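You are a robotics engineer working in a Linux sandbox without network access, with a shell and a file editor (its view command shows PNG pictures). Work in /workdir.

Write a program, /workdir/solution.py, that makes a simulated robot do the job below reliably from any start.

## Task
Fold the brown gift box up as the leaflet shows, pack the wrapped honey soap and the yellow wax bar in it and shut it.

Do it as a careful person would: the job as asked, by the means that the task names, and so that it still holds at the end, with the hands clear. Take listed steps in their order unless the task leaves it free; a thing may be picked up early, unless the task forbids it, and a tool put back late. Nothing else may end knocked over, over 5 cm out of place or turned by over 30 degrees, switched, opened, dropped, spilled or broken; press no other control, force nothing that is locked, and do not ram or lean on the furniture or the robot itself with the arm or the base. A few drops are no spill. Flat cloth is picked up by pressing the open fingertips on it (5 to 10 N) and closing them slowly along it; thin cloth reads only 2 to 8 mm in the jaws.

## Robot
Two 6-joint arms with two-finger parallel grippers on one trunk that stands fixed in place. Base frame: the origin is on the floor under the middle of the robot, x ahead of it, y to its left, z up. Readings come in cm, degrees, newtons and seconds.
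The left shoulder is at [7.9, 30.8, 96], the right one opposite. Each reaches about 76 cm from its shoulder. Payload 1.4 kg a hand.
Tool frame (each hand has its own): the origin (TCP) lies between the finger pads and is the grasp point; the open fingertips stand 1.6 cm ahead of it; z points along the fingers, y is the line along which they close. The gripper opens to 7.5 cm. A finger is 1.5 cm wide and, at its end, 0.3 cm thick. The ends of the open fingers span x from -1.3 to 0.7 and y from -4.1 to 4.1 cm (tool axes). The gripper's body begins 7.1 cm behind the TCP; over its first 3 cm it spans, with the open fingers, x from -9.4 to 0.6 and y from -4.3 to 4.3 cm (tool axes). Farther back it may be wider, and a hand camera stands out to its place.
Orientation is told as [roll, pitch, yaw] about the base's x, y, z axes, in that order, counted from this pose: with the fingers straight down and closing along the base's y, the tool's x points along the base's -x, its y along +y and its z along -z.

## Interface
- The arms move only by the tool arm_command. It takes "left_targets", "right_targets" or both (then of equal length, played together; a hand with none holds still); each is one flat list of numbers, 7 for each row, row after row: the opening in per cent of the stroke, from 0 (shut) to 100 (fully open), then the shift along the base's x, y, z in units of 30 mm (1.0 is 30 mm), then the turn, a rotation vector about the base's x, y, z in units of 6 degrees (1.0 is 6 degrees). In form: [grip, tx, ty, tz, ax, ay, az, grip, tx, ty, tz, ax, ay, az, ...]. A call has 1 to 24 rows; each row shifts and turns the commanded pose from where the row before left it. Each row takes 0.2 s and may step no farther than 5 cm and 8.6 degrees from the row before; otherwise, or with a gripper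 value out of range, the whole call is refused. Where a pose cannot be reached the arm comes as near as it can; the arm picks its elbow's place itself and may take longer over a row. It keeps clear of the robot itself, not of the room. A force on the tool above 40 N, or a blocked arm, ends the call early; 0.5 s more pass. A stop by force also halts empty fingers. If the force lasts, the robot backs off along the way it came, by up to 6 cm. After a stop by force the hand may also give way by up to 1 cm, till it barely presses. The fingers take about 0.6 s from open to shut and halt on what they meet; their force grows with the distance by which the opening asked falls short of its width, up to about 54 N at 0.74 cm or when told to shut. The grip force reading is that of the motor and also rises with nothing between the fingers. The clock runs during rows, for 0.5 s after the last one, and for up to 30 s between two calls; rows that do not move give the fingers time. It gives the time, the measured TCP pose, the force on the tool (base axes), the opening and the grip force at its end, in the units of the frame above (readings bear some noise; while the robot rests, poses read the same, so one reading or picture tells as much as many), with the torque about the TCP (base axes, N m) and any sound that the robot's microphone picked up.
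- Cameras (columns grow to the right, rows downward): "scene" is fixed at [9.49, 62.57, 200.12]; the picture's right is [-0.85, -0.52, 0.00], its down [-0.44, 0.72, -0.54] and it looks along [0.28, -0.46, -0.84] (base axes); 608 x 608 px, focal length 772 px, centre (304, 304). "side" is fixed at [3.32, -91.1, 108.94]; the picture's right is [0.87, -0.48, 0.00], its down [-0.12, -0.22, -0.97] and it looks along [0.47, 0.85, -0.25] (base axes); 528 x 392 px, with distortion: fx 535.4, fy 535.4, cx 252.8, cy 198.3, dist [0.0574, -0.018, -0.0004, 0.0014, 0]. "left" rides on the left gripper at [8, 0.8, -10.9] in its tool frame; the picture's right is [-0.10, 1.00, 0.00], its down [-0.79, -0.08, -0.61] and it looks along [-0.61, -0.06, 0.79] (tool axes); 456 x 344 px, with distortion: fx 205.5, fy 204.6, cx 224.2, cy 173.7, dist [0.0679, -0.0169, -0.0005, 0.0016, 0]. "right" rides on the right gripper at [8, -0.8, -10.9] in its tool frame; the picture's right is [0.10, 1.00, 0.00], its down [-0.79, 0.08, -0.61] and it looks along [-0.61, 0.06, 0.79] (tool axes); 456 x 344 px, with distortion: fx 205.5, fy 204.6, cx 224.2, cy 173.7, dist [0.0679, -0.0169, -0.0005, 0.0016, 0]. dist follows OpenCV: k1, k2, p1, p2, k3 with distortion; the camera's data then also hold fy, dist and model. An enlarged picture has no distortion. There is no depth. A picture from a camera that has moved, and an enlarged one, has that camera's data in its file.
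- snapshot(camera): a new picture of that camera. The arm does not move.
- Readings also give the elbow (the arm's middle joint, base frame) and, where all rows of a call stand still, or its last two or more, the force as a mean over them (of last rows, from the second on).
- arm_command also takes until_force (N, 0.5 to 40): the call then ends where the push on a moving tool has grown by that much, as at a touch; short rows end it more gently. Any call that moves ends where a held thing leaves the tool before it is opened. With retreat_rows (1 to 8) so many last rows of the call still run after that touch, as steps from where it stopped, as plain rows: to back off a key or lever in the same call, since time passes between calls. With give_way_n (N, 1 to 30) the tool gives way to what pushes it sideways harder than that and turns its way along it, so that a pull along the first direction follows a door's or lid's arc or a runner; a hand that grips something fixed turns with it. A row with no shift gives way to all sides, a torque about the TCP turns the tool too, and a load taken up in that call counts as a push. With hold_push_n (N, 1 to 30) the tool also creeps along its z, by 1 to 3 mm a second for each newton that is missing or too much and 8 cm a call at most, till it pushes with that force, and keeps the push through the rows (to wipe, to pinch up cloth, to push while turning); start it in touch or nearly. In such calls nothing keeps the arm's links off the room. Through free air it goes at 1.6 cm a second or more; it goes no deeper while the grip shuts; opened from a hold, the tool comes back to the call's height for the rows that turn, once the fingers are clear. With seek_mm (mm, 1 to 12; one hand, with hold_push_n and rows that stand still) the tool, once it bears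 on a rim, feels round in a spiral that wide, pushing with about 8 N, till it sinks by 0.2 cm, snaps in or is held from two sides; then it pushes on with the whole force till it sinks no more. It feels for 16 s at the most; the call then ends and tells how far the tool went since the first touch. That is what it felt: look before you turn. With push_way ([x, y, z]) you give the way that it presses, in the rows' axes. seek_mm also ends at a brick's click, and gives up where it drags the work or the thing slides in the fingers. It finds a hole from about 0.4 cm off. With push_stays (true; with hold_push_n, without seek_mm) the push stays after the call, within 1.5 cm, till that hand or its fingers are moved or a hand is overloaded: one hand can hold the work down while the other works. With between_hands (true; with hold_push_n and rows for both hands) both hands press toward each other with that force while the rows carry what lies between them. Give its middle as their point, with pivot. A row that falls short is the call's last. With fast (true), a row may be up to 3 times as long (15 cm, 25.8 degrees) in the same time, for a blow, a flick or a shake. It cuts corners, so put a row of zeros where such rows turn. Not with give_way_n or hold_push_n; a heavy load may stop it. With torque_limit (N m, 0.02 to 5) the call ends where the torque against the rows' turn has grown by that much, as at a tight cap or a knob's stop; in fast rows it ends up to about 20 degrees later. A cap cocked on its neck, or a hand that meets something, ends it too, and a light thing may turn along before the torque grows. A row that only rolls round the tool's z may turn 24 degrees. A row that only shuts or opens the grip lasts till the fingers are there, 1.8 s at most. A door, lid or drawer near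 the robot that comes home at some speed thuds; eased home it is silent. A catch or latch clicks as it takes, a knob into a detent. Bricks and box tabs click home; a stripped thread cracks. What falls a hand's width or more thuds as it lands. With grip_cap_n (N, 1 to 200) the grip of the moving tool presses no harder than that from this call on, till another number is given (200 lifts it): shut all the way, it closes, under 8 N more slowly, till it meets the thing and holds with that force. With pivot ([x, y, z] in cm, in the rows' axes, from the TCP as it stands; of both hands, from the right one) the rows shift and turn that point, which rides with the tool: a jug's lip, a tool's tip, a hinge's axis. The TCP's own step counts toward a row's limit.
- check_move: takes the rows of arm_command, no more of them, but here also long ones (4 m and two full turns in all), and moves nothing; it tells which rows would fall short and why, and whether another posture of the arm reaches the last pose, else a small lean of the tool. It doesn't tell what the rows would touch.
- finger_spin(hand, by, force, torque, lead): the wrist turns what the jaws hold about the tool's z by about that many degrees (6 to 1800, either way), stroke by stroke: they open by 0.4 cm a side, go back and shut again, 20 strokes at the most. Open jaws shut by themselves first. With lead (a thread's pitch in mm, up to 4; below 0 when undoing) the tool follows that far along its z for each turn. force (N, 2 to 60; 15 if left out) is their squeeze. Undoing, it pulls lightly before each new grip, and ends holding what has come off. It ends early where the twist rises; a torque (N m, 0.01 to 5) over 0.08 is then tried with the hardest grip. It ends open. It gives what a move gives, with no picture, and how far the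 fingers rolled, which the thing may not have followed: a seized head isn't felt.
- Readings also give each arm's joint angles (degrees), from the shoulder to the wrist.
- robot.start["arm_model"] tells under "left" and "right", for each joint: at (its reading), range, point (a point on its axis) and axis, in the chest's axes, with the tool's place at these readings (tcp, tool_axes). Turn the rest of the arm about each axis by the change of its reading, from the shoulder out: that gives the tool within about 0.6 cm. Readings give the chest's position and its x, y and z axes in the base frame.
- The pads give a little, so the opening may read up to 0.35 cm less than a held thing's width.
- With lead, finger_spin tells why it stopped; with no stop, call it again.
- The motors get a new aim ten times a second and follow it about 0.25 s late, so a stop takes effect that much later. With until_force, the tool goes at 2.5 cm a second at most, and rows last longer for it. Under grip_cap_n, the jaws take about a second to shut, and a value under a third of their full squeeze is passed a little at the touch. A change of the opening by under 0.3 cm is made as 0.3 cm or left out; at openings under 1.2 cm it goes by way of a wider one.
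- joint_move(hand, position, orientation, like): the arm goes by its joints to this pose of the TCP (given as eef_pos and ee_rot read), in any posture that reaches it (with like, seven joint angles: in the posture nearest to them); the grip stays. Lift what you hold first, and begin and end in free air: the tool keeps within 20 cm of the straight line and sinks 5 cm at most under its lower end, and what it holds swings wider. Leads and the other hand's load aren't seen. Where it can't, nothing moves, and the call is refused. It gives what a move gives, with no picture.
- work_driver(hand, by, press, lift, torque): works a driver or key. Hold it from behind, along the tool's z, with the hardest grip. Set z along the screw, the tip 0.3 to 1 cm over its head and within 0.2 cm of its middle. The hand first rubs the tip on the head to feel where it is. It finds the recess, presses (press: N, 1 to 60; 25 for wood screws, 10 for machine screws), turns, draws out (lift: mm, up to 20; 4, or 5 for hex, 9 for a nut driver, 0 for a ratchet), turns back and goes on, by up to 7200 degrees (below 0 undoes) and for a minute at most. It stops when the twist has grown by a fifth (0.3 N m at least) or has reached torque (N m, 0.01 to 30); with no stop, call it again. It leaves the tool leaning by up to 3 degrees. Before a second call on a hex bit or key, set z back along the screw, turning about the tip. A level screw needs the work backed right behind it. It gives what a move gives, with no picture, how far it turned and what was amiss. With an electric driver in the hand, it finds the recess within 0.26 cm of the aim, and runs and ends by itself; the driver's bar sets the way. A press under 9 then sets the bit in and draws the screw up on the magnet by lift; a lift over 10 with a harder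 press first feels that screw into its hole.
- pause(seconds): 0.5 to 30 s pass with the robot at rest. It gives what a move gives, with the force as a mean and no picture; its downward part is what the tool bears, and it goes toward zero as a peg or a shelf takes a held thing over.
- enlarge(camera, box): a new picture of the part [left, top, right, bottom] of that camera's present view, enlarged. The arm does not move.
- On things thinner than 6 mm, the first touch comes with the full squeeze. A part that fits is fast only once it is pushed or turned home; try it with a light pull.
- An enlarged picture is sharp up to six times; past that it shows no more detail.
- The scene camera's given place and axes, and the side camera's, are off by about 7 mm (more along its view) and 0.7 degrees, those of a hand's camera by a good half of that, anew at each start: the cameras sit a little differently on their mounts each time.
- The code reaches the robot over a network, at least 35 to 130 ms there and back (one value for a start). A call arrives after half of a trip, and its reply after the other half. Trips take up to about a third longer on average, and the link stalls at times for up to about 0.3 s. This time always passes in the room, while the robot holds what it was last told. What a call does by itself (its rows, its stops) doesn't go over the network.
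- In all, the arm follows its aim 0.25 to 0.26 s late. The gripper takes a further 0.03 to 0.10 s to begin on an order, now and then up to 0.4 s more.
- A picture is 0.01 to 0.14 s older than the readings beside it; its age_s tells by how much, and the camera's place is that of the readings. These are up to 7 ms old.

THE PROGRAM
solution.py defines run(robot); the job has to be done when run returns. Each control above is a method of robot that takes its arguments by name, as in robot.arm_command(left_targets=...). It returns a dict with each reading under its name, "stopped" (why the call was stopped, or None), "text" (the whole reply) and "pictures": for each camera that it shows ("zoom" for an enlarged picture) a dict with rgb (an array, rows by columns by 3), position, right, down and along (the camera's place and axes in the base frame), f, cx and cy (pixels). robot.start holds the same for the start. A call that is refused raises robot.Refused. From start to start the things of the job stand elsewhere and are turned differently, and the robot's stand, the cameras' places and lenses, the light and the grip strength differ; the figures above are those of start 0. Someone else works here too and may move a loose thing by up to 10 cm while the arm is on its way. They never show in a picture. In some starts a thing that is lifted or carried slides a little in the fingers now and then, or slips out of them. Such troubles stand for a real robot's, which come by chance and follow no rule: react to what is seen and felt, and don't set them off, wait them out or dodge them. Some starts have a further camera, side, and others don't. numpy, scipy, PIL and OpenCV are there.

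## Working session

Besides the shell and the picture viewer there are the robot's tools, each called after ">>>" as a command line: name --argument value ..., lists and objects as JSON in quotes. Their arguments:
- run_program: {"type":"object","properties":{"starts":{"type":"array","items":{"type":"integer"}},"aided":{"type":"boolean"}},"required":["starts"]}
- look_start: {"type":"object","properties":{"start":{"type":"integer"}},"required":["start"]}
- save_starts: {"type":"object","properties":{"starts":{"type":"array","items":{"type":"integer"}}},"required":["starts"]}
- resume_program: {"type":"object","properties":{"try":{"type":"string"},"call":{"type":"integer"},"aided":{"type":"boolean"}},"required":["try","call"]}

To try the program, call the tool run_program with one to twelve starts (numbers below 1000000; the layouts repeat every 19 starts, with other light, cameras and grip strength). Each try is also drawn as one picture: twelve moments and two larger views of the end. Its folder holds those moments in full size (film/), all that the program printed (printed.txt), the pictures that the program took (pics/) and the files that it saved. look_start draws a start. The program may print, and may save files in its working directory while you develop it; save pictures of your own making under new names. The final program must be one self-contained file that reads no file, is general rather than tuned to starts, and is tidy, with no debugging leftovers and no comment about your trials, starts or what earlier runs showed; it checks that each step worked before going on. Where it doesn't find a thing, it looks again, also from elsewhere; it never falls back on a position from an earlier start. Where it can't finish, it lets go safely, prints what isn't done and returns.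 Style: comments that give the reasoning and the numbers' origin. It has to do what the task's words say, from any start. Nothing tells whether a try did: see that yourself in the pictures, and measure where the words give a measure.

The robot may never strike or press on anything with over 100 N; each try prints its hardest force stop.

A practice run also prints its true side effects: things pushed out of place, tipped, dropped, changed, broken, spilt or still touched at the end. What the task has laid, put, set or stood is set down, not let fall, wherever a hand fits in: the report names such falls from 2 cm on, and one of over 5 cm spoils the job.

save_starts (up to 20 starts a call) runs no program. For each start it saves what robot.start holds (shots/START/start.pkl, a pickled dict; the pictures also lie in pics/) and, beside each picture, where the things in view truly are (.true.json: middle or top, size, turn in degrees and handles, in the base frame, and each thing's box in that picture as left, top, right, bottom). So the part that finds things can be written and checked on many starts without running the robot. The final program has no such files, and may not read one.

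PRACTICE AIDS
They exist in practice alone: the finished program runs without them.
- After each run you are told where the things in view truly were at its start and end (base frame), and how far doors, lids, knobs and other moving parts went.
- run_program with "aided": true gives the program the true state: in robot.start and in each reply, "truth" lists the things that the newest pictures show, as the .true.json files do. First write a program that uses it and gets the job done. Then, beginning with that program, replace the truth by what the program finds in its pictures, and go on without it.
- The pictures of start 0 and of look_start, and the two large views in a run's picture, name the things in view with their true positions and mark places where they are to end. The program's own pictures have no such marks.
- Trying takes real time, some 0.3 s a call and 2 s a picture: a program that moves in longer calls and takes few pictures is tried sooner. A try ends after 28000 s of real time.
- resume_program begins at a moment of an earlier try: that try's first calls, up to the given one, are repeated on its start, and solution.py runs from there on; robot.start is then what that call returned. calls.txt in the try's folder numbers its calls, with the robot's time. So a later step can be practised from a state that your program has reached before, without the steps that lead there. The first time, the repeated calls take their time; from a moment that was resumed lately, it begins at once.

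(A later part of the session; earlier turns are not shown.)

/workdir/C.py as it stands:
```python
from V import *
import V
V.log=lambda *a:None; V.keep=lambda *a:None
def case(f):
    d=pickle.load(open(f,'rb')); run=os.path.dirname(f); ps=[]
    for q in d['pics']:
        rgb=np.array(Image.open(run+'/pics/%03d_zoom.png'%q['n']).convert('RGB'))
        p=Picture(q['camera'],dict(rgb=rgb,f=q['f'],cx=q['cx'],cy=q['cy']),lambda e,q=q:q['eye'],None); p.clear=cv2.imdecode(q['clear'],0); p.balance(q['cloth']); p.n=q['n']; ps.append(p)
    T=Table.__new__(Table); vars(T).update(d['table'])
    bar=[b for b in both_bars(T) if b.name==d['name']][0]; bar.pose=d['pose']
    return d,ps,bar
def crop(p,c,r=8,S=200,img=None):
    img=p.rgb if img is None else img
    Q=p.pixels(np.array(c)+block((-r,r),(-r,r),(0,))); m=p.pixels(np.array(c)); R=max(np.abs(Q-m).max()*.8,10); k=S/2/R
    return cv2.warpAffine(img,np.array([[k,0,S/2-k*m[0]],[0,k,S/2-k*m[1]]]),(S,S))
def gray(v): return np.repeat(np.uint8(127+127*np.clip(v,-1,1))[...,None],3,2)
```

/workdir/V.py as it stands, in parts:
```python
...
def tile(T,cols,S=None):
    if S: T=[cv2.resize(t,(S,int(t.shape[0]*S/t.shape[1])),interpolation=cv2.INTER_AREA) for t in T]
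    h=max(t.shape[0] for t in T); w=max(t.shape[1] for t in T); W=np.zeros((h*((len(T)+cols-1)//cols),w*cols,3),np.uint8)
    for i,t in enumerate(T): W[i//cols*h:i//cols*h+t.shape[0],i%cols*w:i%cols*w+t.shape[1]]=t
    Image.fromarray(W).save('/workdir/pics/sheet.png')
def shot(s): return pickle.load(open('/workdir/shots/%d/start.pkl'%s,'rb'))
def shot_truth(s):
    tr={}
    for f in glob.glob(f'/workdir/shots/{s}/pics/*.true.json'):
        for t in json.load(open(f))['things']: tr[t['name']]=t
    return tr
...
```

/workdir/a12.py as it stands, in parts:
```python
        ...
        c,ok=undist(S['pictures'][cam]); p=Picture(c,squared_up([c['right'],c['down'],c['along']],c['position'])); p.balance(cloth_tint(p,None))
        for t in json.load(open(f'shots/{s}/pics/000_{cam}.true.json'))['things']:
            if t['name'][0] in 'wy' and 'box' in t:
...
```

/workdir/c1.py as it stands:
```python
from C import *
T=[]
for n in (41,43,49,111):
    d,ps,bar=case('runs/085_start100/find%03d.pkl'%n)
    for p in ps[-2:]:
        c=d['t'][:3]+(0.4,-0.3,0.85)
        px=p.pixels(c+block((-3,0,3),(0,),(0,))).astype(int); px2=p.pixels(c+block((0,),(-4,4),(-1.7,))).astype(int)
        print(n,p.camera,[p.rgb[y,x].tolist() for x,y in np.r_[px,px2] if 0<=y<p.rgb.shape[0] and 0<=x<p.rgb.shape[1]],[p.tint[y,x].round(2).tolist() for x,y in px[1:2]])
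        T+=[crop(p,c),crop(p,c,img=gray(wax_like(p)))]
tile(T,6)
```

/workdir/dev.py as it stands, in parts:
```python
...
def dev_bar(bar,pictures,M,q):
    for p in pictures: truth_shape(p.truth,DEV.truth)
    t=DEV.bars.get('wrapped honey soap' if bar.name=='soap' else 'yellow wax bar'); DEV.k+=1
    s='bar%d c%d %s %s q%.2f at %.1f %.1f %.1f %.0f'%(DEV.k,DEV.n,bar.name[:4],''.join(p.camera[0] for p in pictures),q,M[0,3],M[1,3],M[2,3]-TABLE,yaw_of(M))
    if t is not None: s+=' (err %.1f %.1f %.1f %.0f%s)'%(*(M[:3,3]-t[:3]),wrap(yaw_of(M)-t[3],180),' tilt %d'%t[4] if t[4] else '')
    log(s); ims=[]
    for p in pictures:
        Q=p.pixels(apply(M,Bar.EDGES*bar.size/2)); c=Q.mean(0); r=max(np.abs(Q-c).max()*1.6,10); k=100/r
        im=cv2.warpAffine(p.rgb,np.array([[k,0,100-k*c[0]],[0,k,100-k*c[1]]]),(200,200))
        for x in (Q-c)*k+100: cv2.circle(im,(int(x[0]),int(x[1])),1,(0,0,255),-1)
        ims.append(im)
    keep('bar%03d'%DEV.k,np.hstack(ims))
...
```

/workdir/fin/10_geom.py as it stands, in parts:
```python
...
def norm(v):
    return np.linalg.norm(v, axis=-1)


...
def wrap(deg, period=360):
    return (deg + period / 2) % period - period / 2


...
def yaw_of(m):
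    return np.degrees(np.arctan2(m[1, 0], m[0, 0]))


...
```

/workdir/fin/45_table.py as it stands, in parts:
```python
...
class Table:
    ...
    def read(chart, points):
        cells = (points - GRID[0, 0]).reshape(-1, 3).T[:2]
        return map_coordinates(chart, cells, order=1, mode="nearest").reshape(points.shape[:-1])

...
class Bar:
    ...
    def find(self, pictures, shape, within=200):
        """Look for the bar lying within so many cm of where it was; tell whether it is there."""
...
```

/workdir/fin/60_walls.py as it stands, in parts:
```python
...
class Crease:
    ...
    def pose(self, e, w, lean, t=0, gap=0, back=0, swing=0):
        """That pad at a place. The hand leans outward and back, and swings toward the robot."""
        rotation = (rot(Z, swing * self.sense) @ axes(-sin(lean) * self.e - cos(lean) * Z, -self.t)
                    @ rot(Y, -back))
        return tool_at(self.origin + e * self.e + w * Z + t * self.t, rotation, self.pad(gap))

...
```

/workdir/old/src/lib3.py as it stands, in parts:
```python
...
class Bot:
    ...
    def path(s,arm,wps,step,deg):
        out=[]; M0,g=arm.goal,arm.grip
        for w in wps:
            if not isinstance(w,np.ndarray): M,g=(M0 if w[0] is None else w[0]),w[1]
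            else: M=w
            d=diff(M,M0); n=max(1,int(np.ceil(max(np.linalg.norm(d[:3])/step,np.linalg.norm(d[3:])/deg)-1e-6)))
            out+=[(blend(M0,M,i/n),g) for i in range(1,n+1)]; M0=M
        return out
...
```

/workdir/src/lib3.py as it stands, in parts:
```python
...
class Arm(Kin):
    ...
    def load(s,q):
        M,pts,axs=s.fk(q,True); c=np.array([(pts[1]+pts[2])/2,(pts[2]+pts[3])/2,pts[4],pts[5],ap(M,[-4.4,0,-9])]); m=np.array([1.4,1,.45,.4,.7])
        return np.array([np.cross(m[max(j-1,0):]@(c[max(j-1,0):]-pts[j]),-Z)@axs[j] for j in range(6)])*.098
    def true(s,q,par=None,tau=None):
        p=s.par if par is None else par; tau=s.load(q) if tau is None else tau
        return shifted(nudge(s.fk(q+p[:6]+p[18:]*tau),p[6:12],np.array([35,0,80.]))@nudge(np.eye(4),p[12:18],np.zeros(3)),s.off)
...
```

View /workdir/pics/sheet.png

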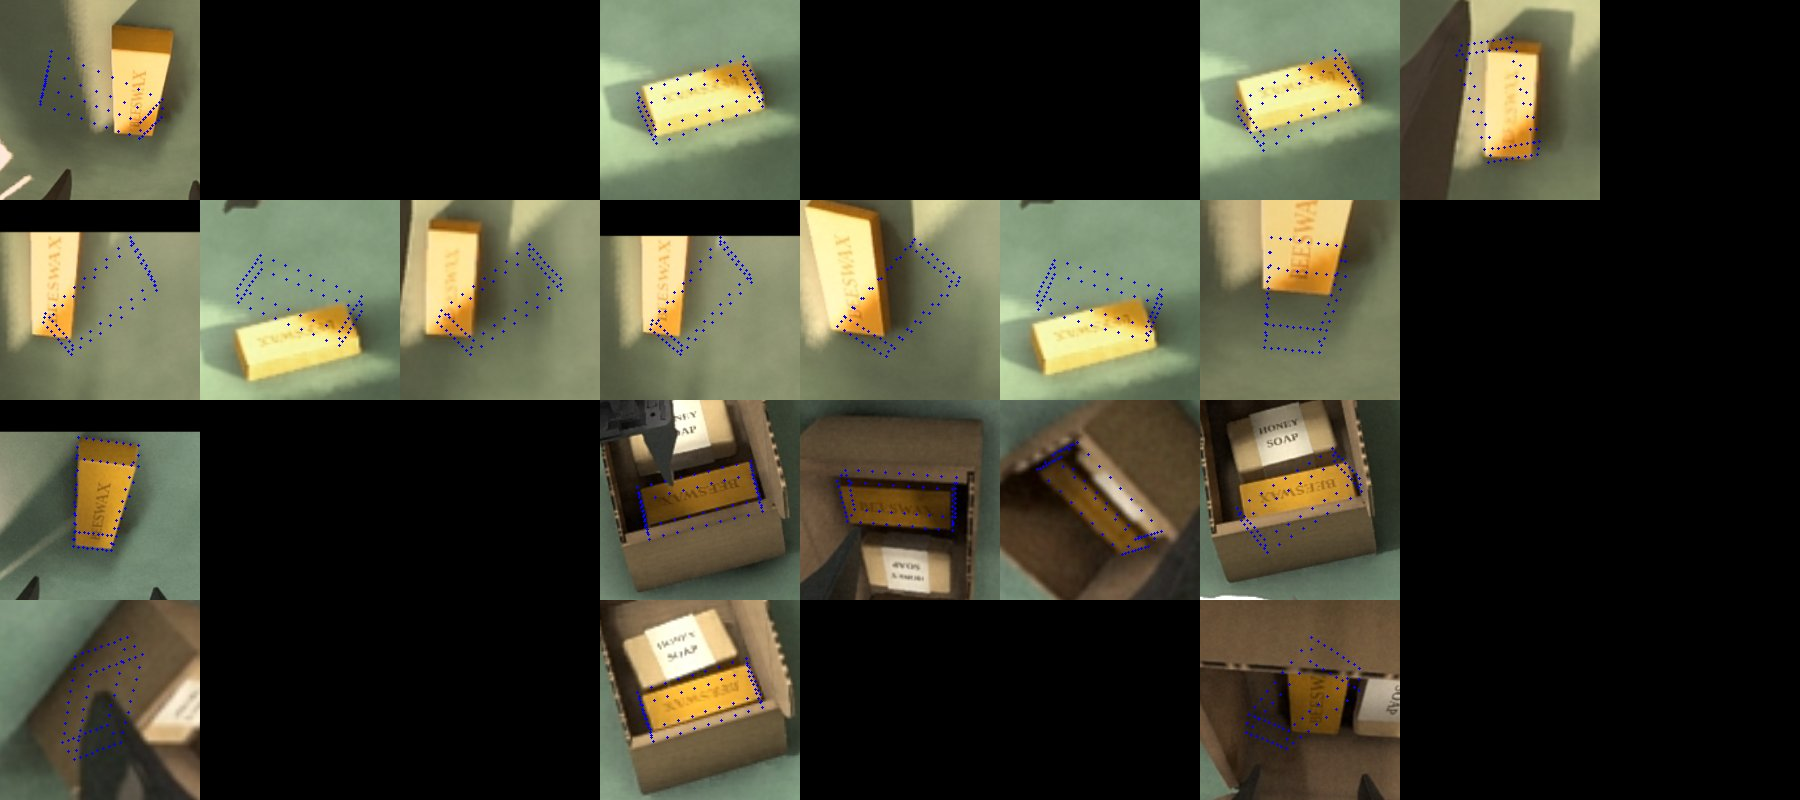

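```bash
cd /workdir && ls runs/085_start100/pics | wc -l; ls runs/085_start100/pics | head -30; ls runs/085_start100/pics | tail -5; ls runs/085_start214/pics | grep png | tr '\n' ' '; sed -n 88,100p runs/085_start100/calls.txt | cut -c1-150
```

```text
742
000_left.json
000_left.png
000_right.json
000_right.png
000_scene.json
000_scene.png
000_side.json
000_side.png
003_zoom.json
003_zoom.png
006_zoom.json
006_zoom.png
008_zoom.json
008_zoom.png
010_zoom.json
010_zoom.png
013_zoom.json
013_zoom.png
015_zoom.json
015_zoom.png
017_zoom.json
017_zoom.png
020_zoom.json
020_zoom.png
022_zoom.json
022_zoom.png
024_zoom.json
024_zoom.png
027_zoom.json
027_zoom.png
994_zoom.png
996_zoom.json
996_zoom.png
998_zoom.json
998_zoom.png
000_left.png 000_right.png 000_scene.png 000_side.png 003_zoom.png 006_zoom.png 008_zoom.png 010_zoom.png 013_zoom.png 015_zoom.png 017_zoom.png 020_zoom.png 022_zoom.png 024_zoom.png 027_zoom.png 030_zoom.png 032_zoom.png 035_zoom.png 037_zoom.png 039_zoom.png 042_zoom.png 044_zoom.png 046_zoom.png 049_zoom.png 051_zoom.png 053_zoom.png 056_zoom.png 058_zoom.png 061_zoom.png 064_zoom.png 084_zoom.png 090_zoom.png 110_zoom.png 113_zoom.png 114_zoom.png 115_zoom.png 123_zoom.png 124_zoom.png 125_zoom.png 132_zoom.png 133_zoom.png 134_zoom.png 141_zoom.png 142_zoom.png 143_zoom.png 150_zoom.png 151_zoom.png 152_zoom.png 156_zoom.png 158_zoom.png 160_zoom.png 163_zoom.png 165_zoom.png 167_zoom.png 169_zoom.png 171_zoom.png 174_zoom.png 176_zoom.png 178_zoom.png 180_zoom.png 183_zoom.png 185_zoom.png 187_zoom.png 189_zoom.png 191_zoom.png 194_zoom.png 196_zoom.png 198_zoom.png 200_zoom.png 202_zoom.png 205_zoom.png 207_zoom.png 209_zoom.png 221_zoom.png 222_zoom.png 223_zoom.png 235_zoom.png 236_zoom.png 237_zoom.png 249_zoom.png 250_zoom.png 251_zoom.png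 259_zoom.png 260_zoom.png 261_zoom.png 270_zoom.png 271_zoom.png 272_zoom.png 278_zoom.png 279_zoom.png 280_zoom.png 295_zoom.png 296_zoom.png 297_zoom.png 305_zoom.png 306_zoom.png 307_zoom.png 319_zoom.png 320_zoom.png 321_zoom.png 336_zoom.png 337_zoom.png 338_zoom.png 348_zoom.png 349_zoom.png 350_zoom.png 355_zoom.png 356_zoom.png 357_zoom.png 372_zoom.png 373_zoom.png 374_zoom.png 384_zoom.png 385_zoom.png 386_zoom.png 391_zoom.png 392_zoom.png 393_zoom.png 405_zoom.png 406_zoom.png 407_zoom.png 412_zoom.png 413_zoom.png 414_zoom.png 419_zoom.png 420_zoom.png 421_zoom.png 433_zoom.png 434_zoom.png 435_zoom.png 454_zoom.png 455_zoom.png 456_zoom.png 457_zoom.png 458_zoom.png 459_zoom.png 471_zoom.png 472_zoom.png 473_zoom.png 478_zoom.png 479_zoom.png 480_zoom.png 492_zoom.png 493_zoom.png 494_zoom.png 503_zoom.png 504_zoom.png 505_zoom.png 508_zoom.png 509_zoom.png 510_zoom.png 513_zoom.png 514_zoom.png 515_zoom.png 525_zoom.png 526_zoom.png 527_zoom.png 535_zoom.png 536_zoom.png 537_zoom.png 540_zoom.png 541_zoom.png 542_zoom.png 545_zoom.png 546_zoom.png 547_zoom.png 552_zoom.png 553_zoom.png 554_zoom.png 567_zoom.png 568_zoom.png 569_zoom.png 570_zoom.png 571_zoom.png 572_zoom.png 575_zoom.png 585_zoom.png 586_zoom.png 587_zoom.png 601_zoom.png 602_zoom.png 603_zoom.png 606_zoom.png 607_zoom.png 608_zoom.png 611_zoom.png 621_zoom.png 622_zoom.png 623_zoom.png 637_zoom.png 638_zoom.png 639_zoom.png 642_zoom.png 643_zoom.png 644_zoom.png 664_zoom.png 665_zoom.png 666_zoom.png 669_zoom.png 670_zoom.png 671_zoom.png 683_zoom.png 684_zoom.png 685_zoom.png 690_zoom.png 691_zoom.png 692_zoom.png 698_zoom.png 699_zoom.png 700_zoom.png 708_zoom.png 709_zoom.png 710_zoom.png 714_zoom.png 715_zoom.png 716_zoom.png 719_zoom.png 722_zoom.png 736_zoom.png 737_zoom.png 738_zoom.png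 743_zoom.png 744_zoom.png 745_zoom.png 755_zoom.png 758_zoom.png 770_zoom.png 774_zoom.png 796_zoom.png 797_zoom.png 798_zoom.png 801_zoom.png 802_zoom.png 803_zoom.png 814_zoom.png 815_zoom.png 816_zoom.png 821_zoom.png 822_zoom.png 823_zoom.png 844_zoom.png 845_zoom.png 846_zoom.png 849_zoom.png 850_zoom.png 851_zoom.png 859_zoom.png 860_zoom.png 861_zoom.png 883_zoom.png 884_zoom.png 885_zoom.png 893_zoom.png 894_zoom.png 895_zoom.png 917_zoom.png 918_zoom.png 919_zoom.png 927_zoom.png 928_zoom.png 929_zoom.png 944_zoom.png 945_zoom.png 946_zoom.png 965_zoom.png 966_zoom.png 967_zoom.png 971_zoom.png 972_zoom.png 973_zoom.png 984_zoom.png 985_zoom.png 986_zoom.png 988_zoom.png 989_zoom.png 990_zoom.png 88 99.7 s arm_command
89 100.8 s arm_command
90 101.6 s arm_command
91 102.6 s arm_command
92 104.2 s arm_command
93 104.2 s enlarge
94 105.1 s arm_command
95 106.6 s arm_command
96 106.7 s enlarge
97 108.6 s arm_command
98 108.6 s enlarge
99 110.3 s arm_command
100 110.4 s enlarge
```

```bash
cd /workdir && python3 - <<'E'
import re
s=open('C.py').read()
s=s.replace("    for q in d['pics']:\n","    calls=[int(l.split()[0]) for l in open(run+'/calls.txt') if 'enlarge' in l]; files=sorted(glob.glob(run+'/pics/*_zoom.png'),key=lambda f:int(os.path.basename(f).split('_')[0]))\n    at=dict(zip(calls[::-1],files[::-1]))\n    for q in d['pics']:\n").replace("run+'/pics/%03d_zoom.png'%q['n']","at[q['n']]")
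open('C.py','w').write(s)
E
python3 c1.py
```

```text
41 right [[255, 233, 166], [255, 236, 170], [209, 128, 23], [175, 167, 122], [140, 145, 109]] [[0.30000001192092896, 0.3499999940395355]]
43 scene [[247, 248, 176], [254, 245, 155], [193, 140, 34], [161, 179, 132], [138, 157, 126]] [[0.30000001192092896, 0.5199999809265137]]
49 right [[251, 225, 160], [254, 224, 159], [214, 135, 28], [160, 154, 110], [136, 138, 106]] [[0.30000001192092896, 0.36000001430511475]]
49 right [[250, 223, 154], [248, 211, 143], [219, 142, 43], [155, 148, 110], [81, 83, 61]] [[0.30000001192092896, 0.4000000059604645]]
111 right [[255, 227, 145], [255, 217, 126], [177, 105, 19], [164, 152, 110], [115, 120, 88]] [[0.30000001192092896, 0.5699999928474426]]
```

View /workdir/pics/sheet.png

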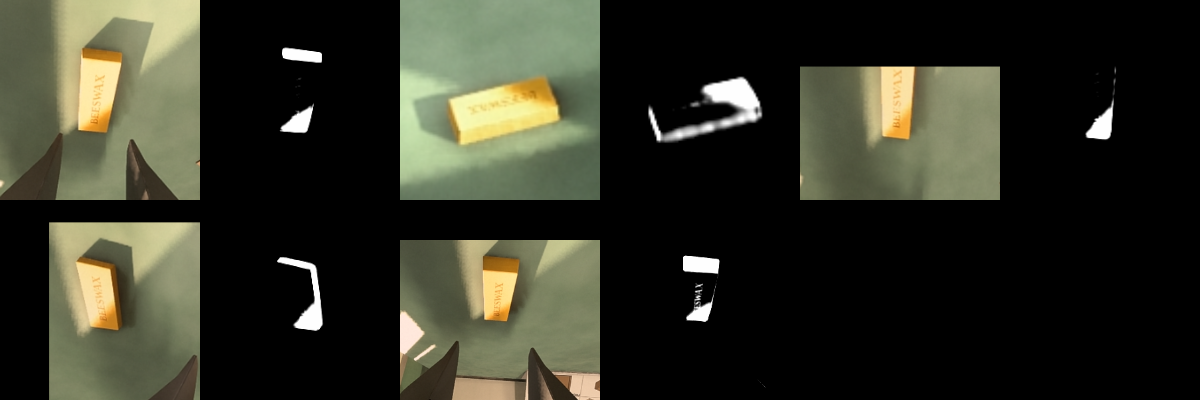

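>>> save_starts --starts '[300,301,302,303,304,305,306,307,308,309,310,311,312,313,314,315,316,317,318,319]'

```text
shots/300: start.pkl, pics/000_scene.true.json, pics/000_right.true.json, pics/000_left.true.json, pics/000_side.true.json
shots/301: start.pkl, pics/000_scene.true.json, pics/000_right.true.json, pics/000_left.true.json, pics/000_side.true.json
shots/302: start.pkl, pics/000_scene.true.json, pics/000_right.true.json, pics/000_left.true.json, pics/000_side.true.json
shots/303: start.pkl, pics/000_scene.true.json, pics/000_right.true.json, pics/000_left.true.json, pics/000_side.true.json
shots/304: start.pkl, pics/000_scene.true.json, pics/000_right.true.json, pics/000_left.true.json, pics/000_side.true.json
shots/305: start.pkl, pics/000_scene.true.json, pics/000_right.true.json, pics/000_left.true.json, pics/000_side.true.json
shots/306: start.pkl, pics/000_scene.true.json, pics/000_right.true.json, pics/000_left.true.json, pics/000_side.true.json
shots/307: start.pkl, pics/000_scene.true.json, pics/000_right.true.json, pics/000_left.true.json, pics/000_side.true.json
shots/308: start.pkl, pics/000_scene.true.json, pics/000_right.true.json, pics/000_left.true.json, pics/000_side.true.json
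shots/309: start.pkl, pics/000_scene.true.json, pics/000_right.true.json, pics/000_left.true.json, pics/000_side.true.json
shots/310: start.pkl, pics/000_scene.true.json, pics/000_right.true.json, pics/000_left.true.json, pics/000_side.true.json
shots/311: start.pkl, pics/000_scene.true.json, pics/000_right.true.json, pics/000_left.true.json, pics/000_side.true.json
shots/312: start.pkl, pics/000_scene.true.json, pics/000_right.true.json, pics/000_left.true.json, pics/000_side.true.json
shots/313: start.pkl, pics/000_scene.true.json, pics/000_right.true.json, pics/000_left.true.json, pics/000_side.true.json
shots/314: start.pkl, pics/000_scene.true.json, pics/000_right.true.json, pics/000_left.true.json, pics/000_side.true.json
shots/315: start.pkl, pics/000_scene.true.json, pics/000_right.true.json, pics/000_left.true.json, pics/000_side.true.json
shots/316: start.pkl, pics/000_scene.true.json, pics/000_right.true.json, pics/000_left.true.json, pics/000_side.true.json
shots/317: start.pkl, pics/000_scene.true.json, pics/000_right.true.json, pics/000_left.true.json, pics/000_side.true.json
shots/318: start.pkl, pics/000_scene.true.json, pics/000_right.true.json, pics/000_left.true.json, pics/000_side.true.json
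shots/319: start.pkl, pics/000_scene.true.json, pics/000_right.true.json, pics/000_left.true.json, pics/000_side.true.json
```

```bash
cd /workdir && ls shots | tr '\n' ' '; python3 - <<'E'
import json,glob
print(json.load(open(glob.glob('shots/300/pics/*scene.true.json')[0]))['things'][-3:])
E
```

```text
0 1 10 11 12 13 14 15 16 17 18 2 200 201 202 203 204 205 206 207 208 209 210 211 212 213 214 215 216 217 218 219 3 300 301 302 303 304 305 306 307 308 309 310 311 312 313 314 315 316 317 318 319 4 5 6 7 8 9 [{'name': 'brown gift box right outer wall', 'centre': [45.5, -3.5, 74.1], 'moves': 'turns', 'axis': [-0.23, -0.97, 0.0], 'pivot': [42.4, -2.8, 74.1], 'now': -0.0, 'shut_open': [90.0, 0.0], 'box': [247, 252, 310, 293]}, {'name': 'brown gift box left outer wall', 'centre': [21.2, 2.3, 74.1], 'moves': 'turns', 'axis': [0.23, 0.97, 0.0], 'pivot': [24.3, 1.6, 74.1], 'now': -0.0, 'shut_open': [90.0, 0.0], 'box': [369, 297, 423, 345]}, {'name': 'brown gift box right back ear', 'centre': [46.4, 4.9, 74.1], 'handles': [[48.1, 4.1, 74.1]], 'moves': 'turns', 'axis': [-0.23, -0.97, 0.0], 'pivot': [44.1, 5.7, 74.1], 'now': 0.0, 'shut_open': [90.0, 0.0], 'box': [241, 285, 277, 312]}]
```

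```bash
cd /workdir && cat > c2.py <<'E'
from C import *
rows=[]
for s in sorted(int(x) for x in os.listdir('shots')):
    st=shot(s); tr=shot_truth(s)
    for cam in ('scene','left','right'):
        data=st['pictures'][cam]; things={t['name']:t for t in json.load(open(f'shots/{s}/pics/000_{cam}.true.json'))['things']}
        for n in ('wrapped honey soap','yellow wax bar'):
            if n in things:
                l,t,r,b=things[n]['box']; im=data['rgb'][max(t-3,0):b+3,max(l-3,0):r+3]
                if im.size: 
                    g=(im[...,0]>242).mean(); rows.append((n[0],g,s,cam,im))
T=[]
for k in 'wy':
    R=sorted([r for r in rows if r[0]==k],key=lambda r:-r[1])[:20]
    for _,g,s,cam,im in R:
        px=im[im[...,0]>242].astype(float); y=np.log((px[:,1]+6)/(px[:,2]+6))
        print(k,s,cam,'%.2f'%g,np.percentile(y,(5,25,50,75,95)) if len(y) else '')
        a=cv2.resize(im,(150,150)); cv2.putText(a,'%d%s'%(s,cam[0]),(2,14),0,.5,(255,0,255),1); T.append(a)
tile(T,10)
E
python3 c2.py
```

```text
Traceback (most recent call last):
  File "/workdir/c2.py", line 9, in <module>
    l,t,r,b=things[n]['box']; im=data['rgb'][max(t-3,0):b+3,max(l-3,0):r+3]
            ~~~~~~~~~^^^^^^^
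KeyError: 'box'
```

View /workdir/pics/sheet.png

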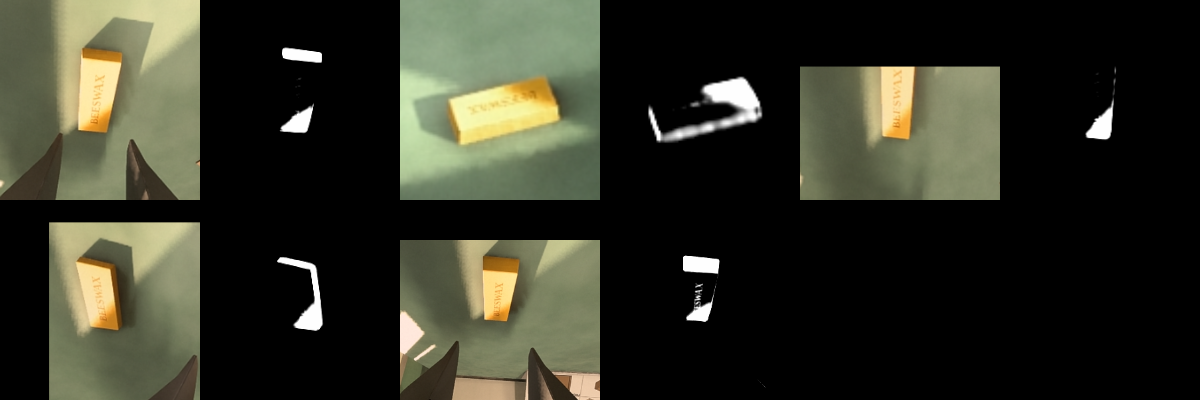

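```bash
cd /workdir && sed -i "s/if n in things:/if n in things and 'box' in things[n]:/" c2.py && python3 c2.py
```

```text
w 315 left 0.60 [0.   0.03 0.13 0.32 0.36]
w 300 scene 0.54 [0.01 0.04 0.13 0.31 0.36]
w 11 left 0.48 [0.06 0.08 0.16 0.29 0.31]
w 218 left 0.44 [0.   0.01 0.11 0.31 0.32]
w 4 left 0.44 [0.04 0.06 0.11 0.32 0.32]
w 203 scene 0.43 [0.13 0.14 0.17 0.33 0.34]
w 308 left 0.42 [0.17 0.18 0.19 0.37 0.39]
w 200 scene 0.41 [0.1  0.13 0.16 0.34 0.35]
w 312 scene 0.41 [0.   0.01 0.06 0.21 0.22]
w 11 right 0.40 [0.   0.04 0.14 0.31 0.34]
w 12 scene 0.39 [0.03 0.07 0.14 0.32 0.34]
w 216 scene 0.38 [0.08 0.1  0.14 0.32 0.33]
w 312 left 0.38 [0.01 0.02 0.03 0.2  0.21]
w 300 left 0.36 [0.   0.   0.02 0.06 0.23]
w 7 scene 0.35 [0.01 0.02 0.1  0.11 0.23]
w 12 right 0.35 [0.01 0.04 0.12 0.27 0.31]
w 302 left 0.33 [0.09 0.11 0.23 0.35 0.37]
w 217 left 0.33 [0.04 0.06 0.07 0.28 0.3 ]
w 8 scene 0.32 [0.02 0.04 0.12 0.27 0.29]
w 9 left 0.32 [0.12 0.13 0.16 0.34 0.35]
y 11 right 0.42 [0.72 0.82 0.88 0.97 1.04]
y 316 right 0.40 [0.72 0.81 0.84 0.87 0.99]
y 301 right 0.38 [0.73 0.89 0.95 1.01 1.11]
y 300 right 0.36 [0.26 0.29 0.38 0.57 0.79]
y 218 right 0.36 [0.71 0.82 0.86 0.9  0.94]
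y 307 scene 0.34 [0.58 0.87 0.94 0.96 0.99]
y 318 right 0.34 [0.85 0.98 1.02 1.05 1.09]
y 310 scene 0.32 [0.75 0.98 1.08 1.11 1.15]
y 8 scene 0.29 [0.41 0.45 0.46 0.47 0.51]
y 214 scene 0.28 [0.68 0.8  0.83 0.86 0.89]
y 9 right 0.27 [0.66 0.68 0.72 0.74 0.77]
y 319 right 0.27 [0.81 0.96 1.   1.06 1.1 ]
y 303 right 0.26 [0.58 0.61 0.63 0.66 0.69]
y 309 right 0.26 [0.78 0.99 1.05 1.11 1.17]
y 6 left 0.26 [0.71 0.89 0.94 0.97 1.12]
y 218 scene 0.25 [0.64 0.79 0.83 0.85 0.88]
y 301 scene 0.25 [0.56 0.88 0.96 1.01 1.06]
y 0 scene 0.24 [0.78 0.93 0.99 1.02 1.06]
y 2 right 0.24 [0.76 0.96 1.01 1.05 1.12]
y 15 right 0.24 [0.89 0.93 0.96 0.98 1.01]
```

View /workdir/pics/sheet.png

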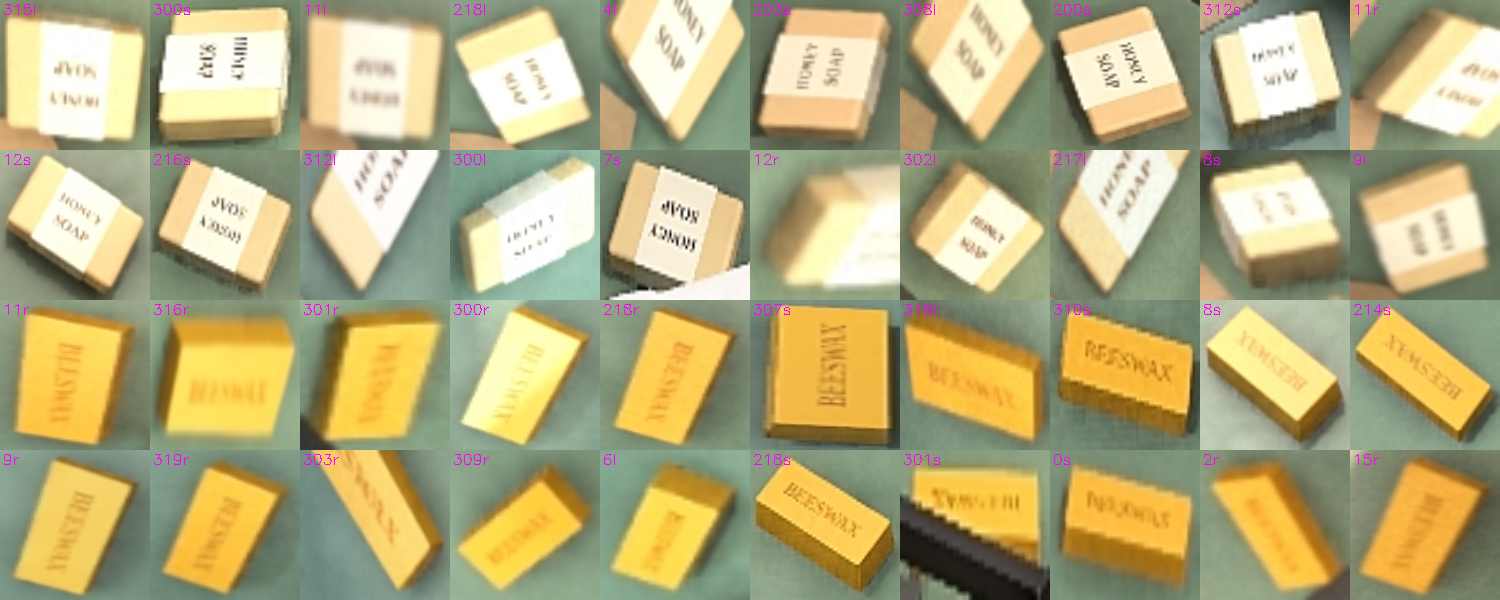

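```bash
cd /workdir && sed -n '/MARK tray/,/MARK packed/p' runs/085_start214/log.txt | cut -c1-140; for s in 103 201 212 213 216 218; do sed -n '/MARK tray/,/MARK packed/p' runs/085_start$s/log.txt | grep ^bar| cut -c1-100; echo; done
```

```text
MARK tray call 520 t 862.00 cpu 45
STEP pack the soap and the wax bar 0
bar93 c523 soap l q0.83 at 40.1 39.1 1.0 0 (err 1.3 0.3 0.0 0)
fit94 c535 lrs q0.91/456 box 38.3 1.4 -88 (err 0.7 -0.1 0) lid=4[-1]
fit95 c550 lrs q0.97/598 box 38.3 1.3 -88 (err 0.7 -0.2 0) lid=5[-1]
bar97 c552 soap slr q0.87 at 38.5 4.1 1.3 -1 (err 0.7 -0.2 0.0 -2)
fit98 c555 lrs q0.96/626 box 38.3 1.3 -88 (err 0.7 -0.2 0)
STEP pack the soap and the wax bar 1
bar100 c558 wax  r q0.99 at 40.2 -38.9 0.8 0 (err 0.5 -0.5 0.0 -1)
fit101 c570 lrs q0.92/432 box 38.3 1.3 -88 (err 0.7 -0.2 0)
fit102 c585 lrs q0.97/630 box 38.3 1.3 -88 (err 0.7 -0.2 0) lid=5[-1]
bar104 c587 soap r q0.81 at 38.8 5.5 1.3 -4 (err 1.0 1.2 0.0 -5)
bar106 c587 wax  srl q0.95 at 38.9 -2.2 1.1 1 (err 0.6 -0.4 0.0 -2)
fit107 c590 lrs q0.96/622 box 38.3 1.3 -88 (err 0.7 -0.2 0)
STEP pack the soap and the wax bar 2
fit108 c612 lrs q0.96/604 box 37.8 2.6 -91 (err 0.7 -0.2 0) lid=6[-1]
bar110 c614 wax  s q0.92 at 38.5 -1.5 1.1 25 (err 0.8 -0.5 0.0 25)
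bar112 c614 soap slr q0.78 at 38.1 4.1 1.3 2 (err 0.8 -0.2 0.0 -2)
bar113 c614 soap lr q0.45 at 34.4 -2.9 1.3 88 (err -2.9 -7.2 0.0 84)
bar114 c614 soap sl q0.60 at 40.2 3.2 1.3 61 (err 2.9 -1.1 0.0 57)
bar115 c614 soap slr q0.70 at 38.0 5.3 1.3 1 (err 0.7 1.0 0.0 -3)
bar116 c614 soap slr q0.71 at 38.1 2.9 1.3 1 (err 0.8 -1.4 0.0 -3)
fit117 c617 lrs q0.96/650 box 37.8 2.7 -91 (err 0.7 -0.1 -0)
STEP pack the soap and the wax bar 3
fit118 c630 lrs q0.95/398 box 37.9 0.1 -89 (err 0.7 -0.2 -0) back=84[89] lid=9[-1]
fit119 c637 lrs q0.96/648 box 37.9 0.1 -89 (err 0.7 -0.2 -0)
  >> 642 stopped in row 4 (right hand): the force on the tool passed its limit at 40 N (the readings are from after the stop); the commanded
MISHAP 642 the move was stopped: stopped in row 4 (right hand): the force on the tool passed its limit at 40 N (the readings are from after 
PEEK mishap 645 39.9 2.0 -86.0 0.0 front=90 back=90 Rfrea=90 Rbaea=90 Rou=90 Rto=95 Rin=85 Lbaea=90 Lou=90 Lto=81 Lin=98
recount left 0.1 -0.0 0.0
recount right 0.6 0.1 0.0
fit120 c655 lrs q0.96/647 box 40.6 1.9 -86 (err 0.7 -0.1 -0) Rto=84[95] Rin=96[85]
fit121 c661 lrs q0.96/613 box 40.6 1.8 -86 (err 0.7 -0.2 0) lid=5[0] Rto=84[95]
bar123 c663 soap sl q0.80 at 40.8 3.0 1.3 10 (err 0.8 -0.2 0.0 -0)
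bar125 c664 wax  r q0.00 at 43.4 -3.5 1.1 40 (err 2.6 -2.0 -0.1 34)
bar127 c667 wax  s q0.98 at 41.4 -1.4 1.1 6 (err 0.6 0.1 -0.1 -0)
STEP pack the soap and the wax bar 4
fit128 c682 lrs q0.96/395 box 37.8 0.2 -90 (err 0.8 -0.1 0 tilt 1) back=84[90] lid=8[0] Rto=84[95] Rin=96[86]
fit129 c689 lrs q0.97/647 box 37.7 0.1 -90 (err 0.7 -0.2 0) Rto=84[94] Rin=96[86]
bar131 c699 wax  r q0.00 at 45.0 -2.4 0.8 157 (err 3.7 -1.1 -0.2 -34)
bar132 c699 wax  r q0.00 at 51.3 -8.2 0.8 -35 (err 10.0 -6.9 -0.2 -46)
bar134 c702 wax  s q0.88 at 41.8 -0.6 1.1 9 (err 0.5 0.7 0.0 -2)
bar136 c714 wax  r q0.00 at 44.3 -0.4 0.8 137 (err 2.8 0.4 -0.2 -54)
bar138 c717 wax  s q0.76 at 42.1 -0.8 1.1 6 (err 0.6 0.0 0.0 -5)
bar139 c717 wax  s q0.57 at 42.8 -0.5 0.8 5 (err 1.3 0.3 -0.2 -6)
fit140 c741 lrs q0.95/568 box 38.1 1.0 -83 (err 0.7 -0.3 -1) Rto=84[94] Rin=96[86]
bar142 c743 soap r q0.76 at 39.4 4.9 1.3 1 (err 1.0 1.2 0.0 -7)
bar143 c743 soap rl q0.31 at 35.4 -4.2 1.3 98 (err -3.0 -7.9 0.0 -90)
bar144 c743 soap rl q0.76 at 39.5 5.0 1.3 15 (err 1.1 1.3 0.0 7)
bar145 c743 soap sr q0.29 at 40.9 -5.7 1.3 8 (err 2.5 -9.4 0.0 -0)
bar146 c743 soap sl q0.42 at 38.8 8.5 1.3 11 (err 0.4 4.8 0.0 3)
bar148 c743 wax  srl q0.85 at 38.0 -3.3 1.1 2 (err 0.6 0.2 0.0 -4)
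fit149 c746 lrs q0.98/639 box 38.1 1.1 -82 (err 0.7 -0.2 -0) Rto=84[94] Rin=96[86]
STEP pack the soap and the wax bar 5
fit150 c759 lrs q0.97/395 box 37.9 0.2 -89 (err 0.8 -0.1 -0 tilt 1) back=83[89] lid=9[-1] Rto=84[94] Rin=96[86]
fit151 c766 lrs q0.97/645 box 37.8 0.2 -89 (err 0.7 -0.1 -0) Rto=84[94] Rin=96[86]
fit152 c788 lrs q0.95/652 box 37.8 0.1 -90 (err 0.7 -0.2 -1) lid=8[-1] Rto=84[94] Rin=96[86]
bar154 c790 soap rl q0.80 at 39.2 2.4 1.3 -1 (err 0.9 -0.3 0.0 -2)
bar156 c790 wax  srl q0.95 at 38.2 -3.9 1.1 1 (err 0.7 -0.8 0.0 -3)
fit157 c793 lrs q0.97/649 box 37.8 0.2 -89 (err 0.7 -0.1 -0) Rto=84[94] Rin=96[86]
MARK packed call 793 t 1191.50 cpu 62
bar97 c496 soap l q0.83 at 41.1 39.0 1.0 1 (err -0.0 0.4 0.0 2)
bar101 c525 soap slr q0.91 at 38.5 3.5 1.3 1 (err -0.1 -0.1 0.0 2)
bar104 c531 wax  r q1.00 at 34.5 -36.7 0.8 -8 (err -0.4 -0.3 0.0 0)
bar108 c559 soap srl q0.83 at 38.5 3.6 1.3 2 (err -0.2 -0.0 0.0 3)
bar110 c559 wax  srl q0.87 at 38.9 -2.8 1.1 -2 (err -0.4 -0.3 0.0 1)

bar106 c465 soap l q0.86 at 40.0 39.1 1.0 -1 (err -1.1 1.1 0.0 0)
bar110 c493 soap slr q0.88 at 38.4 2.8 1.3 -4 (err -0.7 0.8 0.0 -3)
bar113 c499 wax  r q0.97 at 39.6 -38.8 0.8 0 (err -0.6 0.6 0.0 1)
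bar117 c527 soap srl q0.46 at 40.5 -6.9 1.3 4 (err 1.4 -8.9 0.0 5)
bar118 c527 soap rl q0.91 at 38.5 3.2 1.3 -3 (err -0.6 1.2 0.0 -2)
bar120 c527 wax  srl q0.93 at 38.6 -3.8 1.1 -1 (err -0.8 0.2 0.0 -0)

bar96 c469 soap l q0.87 at 40.3 39.1 1.0 -1 (err -0.1 0.3 0.0 -1)
bar100 c498 soap slr q0.93 at 39.3 3.0 1.3 -2 (err -0.1 -0.0 0.0 -2)
bar103 c504 wax  r q0.98 at 39.9 -38.8 0.8 -1 (err -0.3 -0.1 0.0 -0)
bar107 c533 soap rl q0.80 at 39.5 3.0 1.3 -1 (err 0.1 -0.0 0.0 -1)
bar109 c533 wax  rl q0.84 at 39.3 -3.4 1.1 -4 (err -0.1 -0.4 0.0 -5)

bar93 c489 soap l q0.82 at 40.3 39.1 1.0 0 (err 0.4 0.0 0.0 1)
bar97 c518 soap slr q0.94 at 37.7 3.5 1.3 1 (err 0.2 -0.2 0.0 0)
bar100 c524 wax  r q1.00 at 40.1 -38.9 0.8 -1 (err -0.3 -0.6 0.0 -0)
bar104 c552 soap srl q0.85 at 37.6 3.5 1.3 -1 (err 0.1 -0.2 0.0 -2)
bar106 c552 wax  srl q0.96 at 37.5 -2.8 1.1 0 (err -0.2 -0.3 0.0 -2)

bar103 c470 soap l q0.95 at 39.5 38.9 1.0 4 (err 1.0 0.0 0.0 0)
bar107 c499 soap lr q0.83 at 39.5 2.1 1.3 -4 (err 0.9 -0.3 0.0 -3)
bar110 c505 wax  r q1.00 at 39.9 -39.0 0.8 -1 (err 0.5 -0.8 0.0 -1)
bar114 c534 soap srl q0.79 at 39.7 2.1 1.3 -1 (err 1.1 -0.3 0.0 -0)
bar115 c534 soap srl q0.30 at 35.3 -6.1 1.3 90 (err -3.3 -8.5 0.0 -89)
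bar116 c534 soap srl q0.24 at 35.5 9.1 1.3 88 (err -3.1 6.7 0.0 89)
bar117 c534 soap s q0.35 at 46.5 2.8 1.0 95 (err 7.9 0.4 -0.2 -84)
bar118 c534 soap srl q0.44 at 36.5 1.8 1.3 70 (err -2.1 -0.6 0.0 71)
bar120 c534 wax  srl q0.97 at 39.5 -4.3 1.1 0 (err 1.0 -0.6 0.0 0)

bar97 c484 soap l q0.88 at 40.3 38.9 1.0 1 (err 0.2 0.5 0.0 1)
bar101 c511 soap slr q0.89 at 39.3 2.8 1.3 -2 (err 0.3 0.2 0.0 0)
bar104 c517 wax  r q0.92 at 39.9 -38.9 0.8 -1 (err -0.1 0.0 0.0 -0)
bar108 c545 soap srl q0.77 at 39.4 3.1 1.3 -2 (err 0.2 0.5 0.0 -1)
bar109 c545 soap srl q0.66 at 39.5 4.7 1.3 26 (err 0.3 2.1 0.0 27)
bar110 c545 soap srl q0.53 at 37.0 4.3 1.3 65 (err -2.2 1.7 0.0 66)
bar111 c545 soap srl q0.39 at 37.1 -7.0 1.3 1 (err -2.1 -9.6 0.0 2)
bar112 c545 soap sr q0.68 at 40.1 2.4 1.3 25 (err 0.9 -0.2 0.0 26)
bar114 c545 wax  srl q0.88 at 39.7 -3.5 1.1 -7 (err 0.2 -0.1 0.0 -7)
```

```bash
cd /workdir && cat > c3.py <<'E'
from C import *
import sys,re
fs=sorted(glob.glob('runs/08[5-9]_*/find*.pkl')+glob.glob('runs/09*/find*.pkl'))
fs=[f for f in fs if 'start100' not in f or int(f[-7:-4])<135]
bad=0;n=0;t0=time.time()
for f in fs:
    d,ps,bar=case(f)
    if d['t'] is None: continue
    errs=re.findall(r'box .*?\(err (\S+) (\S+)',open(os.path.dirname(f)+'/log.txt').read()); off=np.median(np.array(errs[-30:],float),axis=0)
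    qs=[]; V.dev_bar=lambda b,p,M,q: qs.append((q,''.join(x.camera[0] for x in p))); V.dev_find=lambda *a:None
    ok=bar.find(ps,d['shape'],d['within']); n+=1
    if ok:
        e=bar.pose[:2,3]-d['t'][:2]-off; a=wrap(yaw_of(bar.pose)-d['t'][3],180)
        if norm(e)>.75 or abs(a)>6: bad+=1; print(f[5:],bar.name[:4],len(ps),'OFF',e,'%.0f'%a,'q%.2f %s'%max(qs),'in' if d['t'][2]>75.08-(bar.name!='soap')*.1 else '')
    else: bad+=1; print(f[5:],bar.name[:4],''.join(p.camera[0] for p in ps),'MISS','q%.2f %s'%max(qs) if qs else '')
print(bad,n,time.time()-t0)
E
python3 c3.py
```

```text
085_start100/find041.pkl wax  r MISS q0.36 r
085_start100/find043.pkl wax  s MISS q0.37 s
085_start100/find045.pkl wax  sr MISS q0.55 sr
085_start100/find047.pkl wax  srr MISS q0.27 rsr
085_start100/find104.pkl soap 1 OFF [0.6 0.5] 0 q0.85 l 
085_start100/find111.pkl wax  r MISS q0.35 r
085_start100/find113.pkl wax  s MISS q0.62 s
085_start100/find115.pkl wax  sr MISS q0.57 sr
085_start100/find117.pkl wax  srr MISS q0.26 rsr
085_start100/find122.pkl wax  r MISS q0.22 r
085_start100/find124.pkl wax  s MISS q0.62 s
085_start100/find126.pkl wax  sr MISS q0.57 sr
085_start100/find128.pkl wax  srr MISS q0.27 rsr
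085_start100/find133.pkl wax  r MISS q0.26 r
085_start214/find092.pkl soap 1 OFF [0.6  0.45] 0 q0.83 l 
085_start214/find103.pkl soap 3 OFF [0.32 1.39] -5 q0.81 r in
085_start214/find109.pkl wax  3 OFF [ 0.07 -0.31] 25 q0.92 s in
085_start214/find124.pkl wax  r MISS q0.00 r
085_start214/find130.pkl wax  r MISS q0.00 r
085_start214/find133.pkl wax  1 OFF [-0.23  0.89] -2 q0.88 s in
085_start214/find135.pkl wax  r MISS q0.00 r
085_start214/find141.pkl soap 3 OFF [0.33 1.37] -7 q0.76 r in
085_start218/find113.pkl wax  3 OFF [-0.23 -0.31] -7 q0.88 srl in
23 114 34.5197069644928
```

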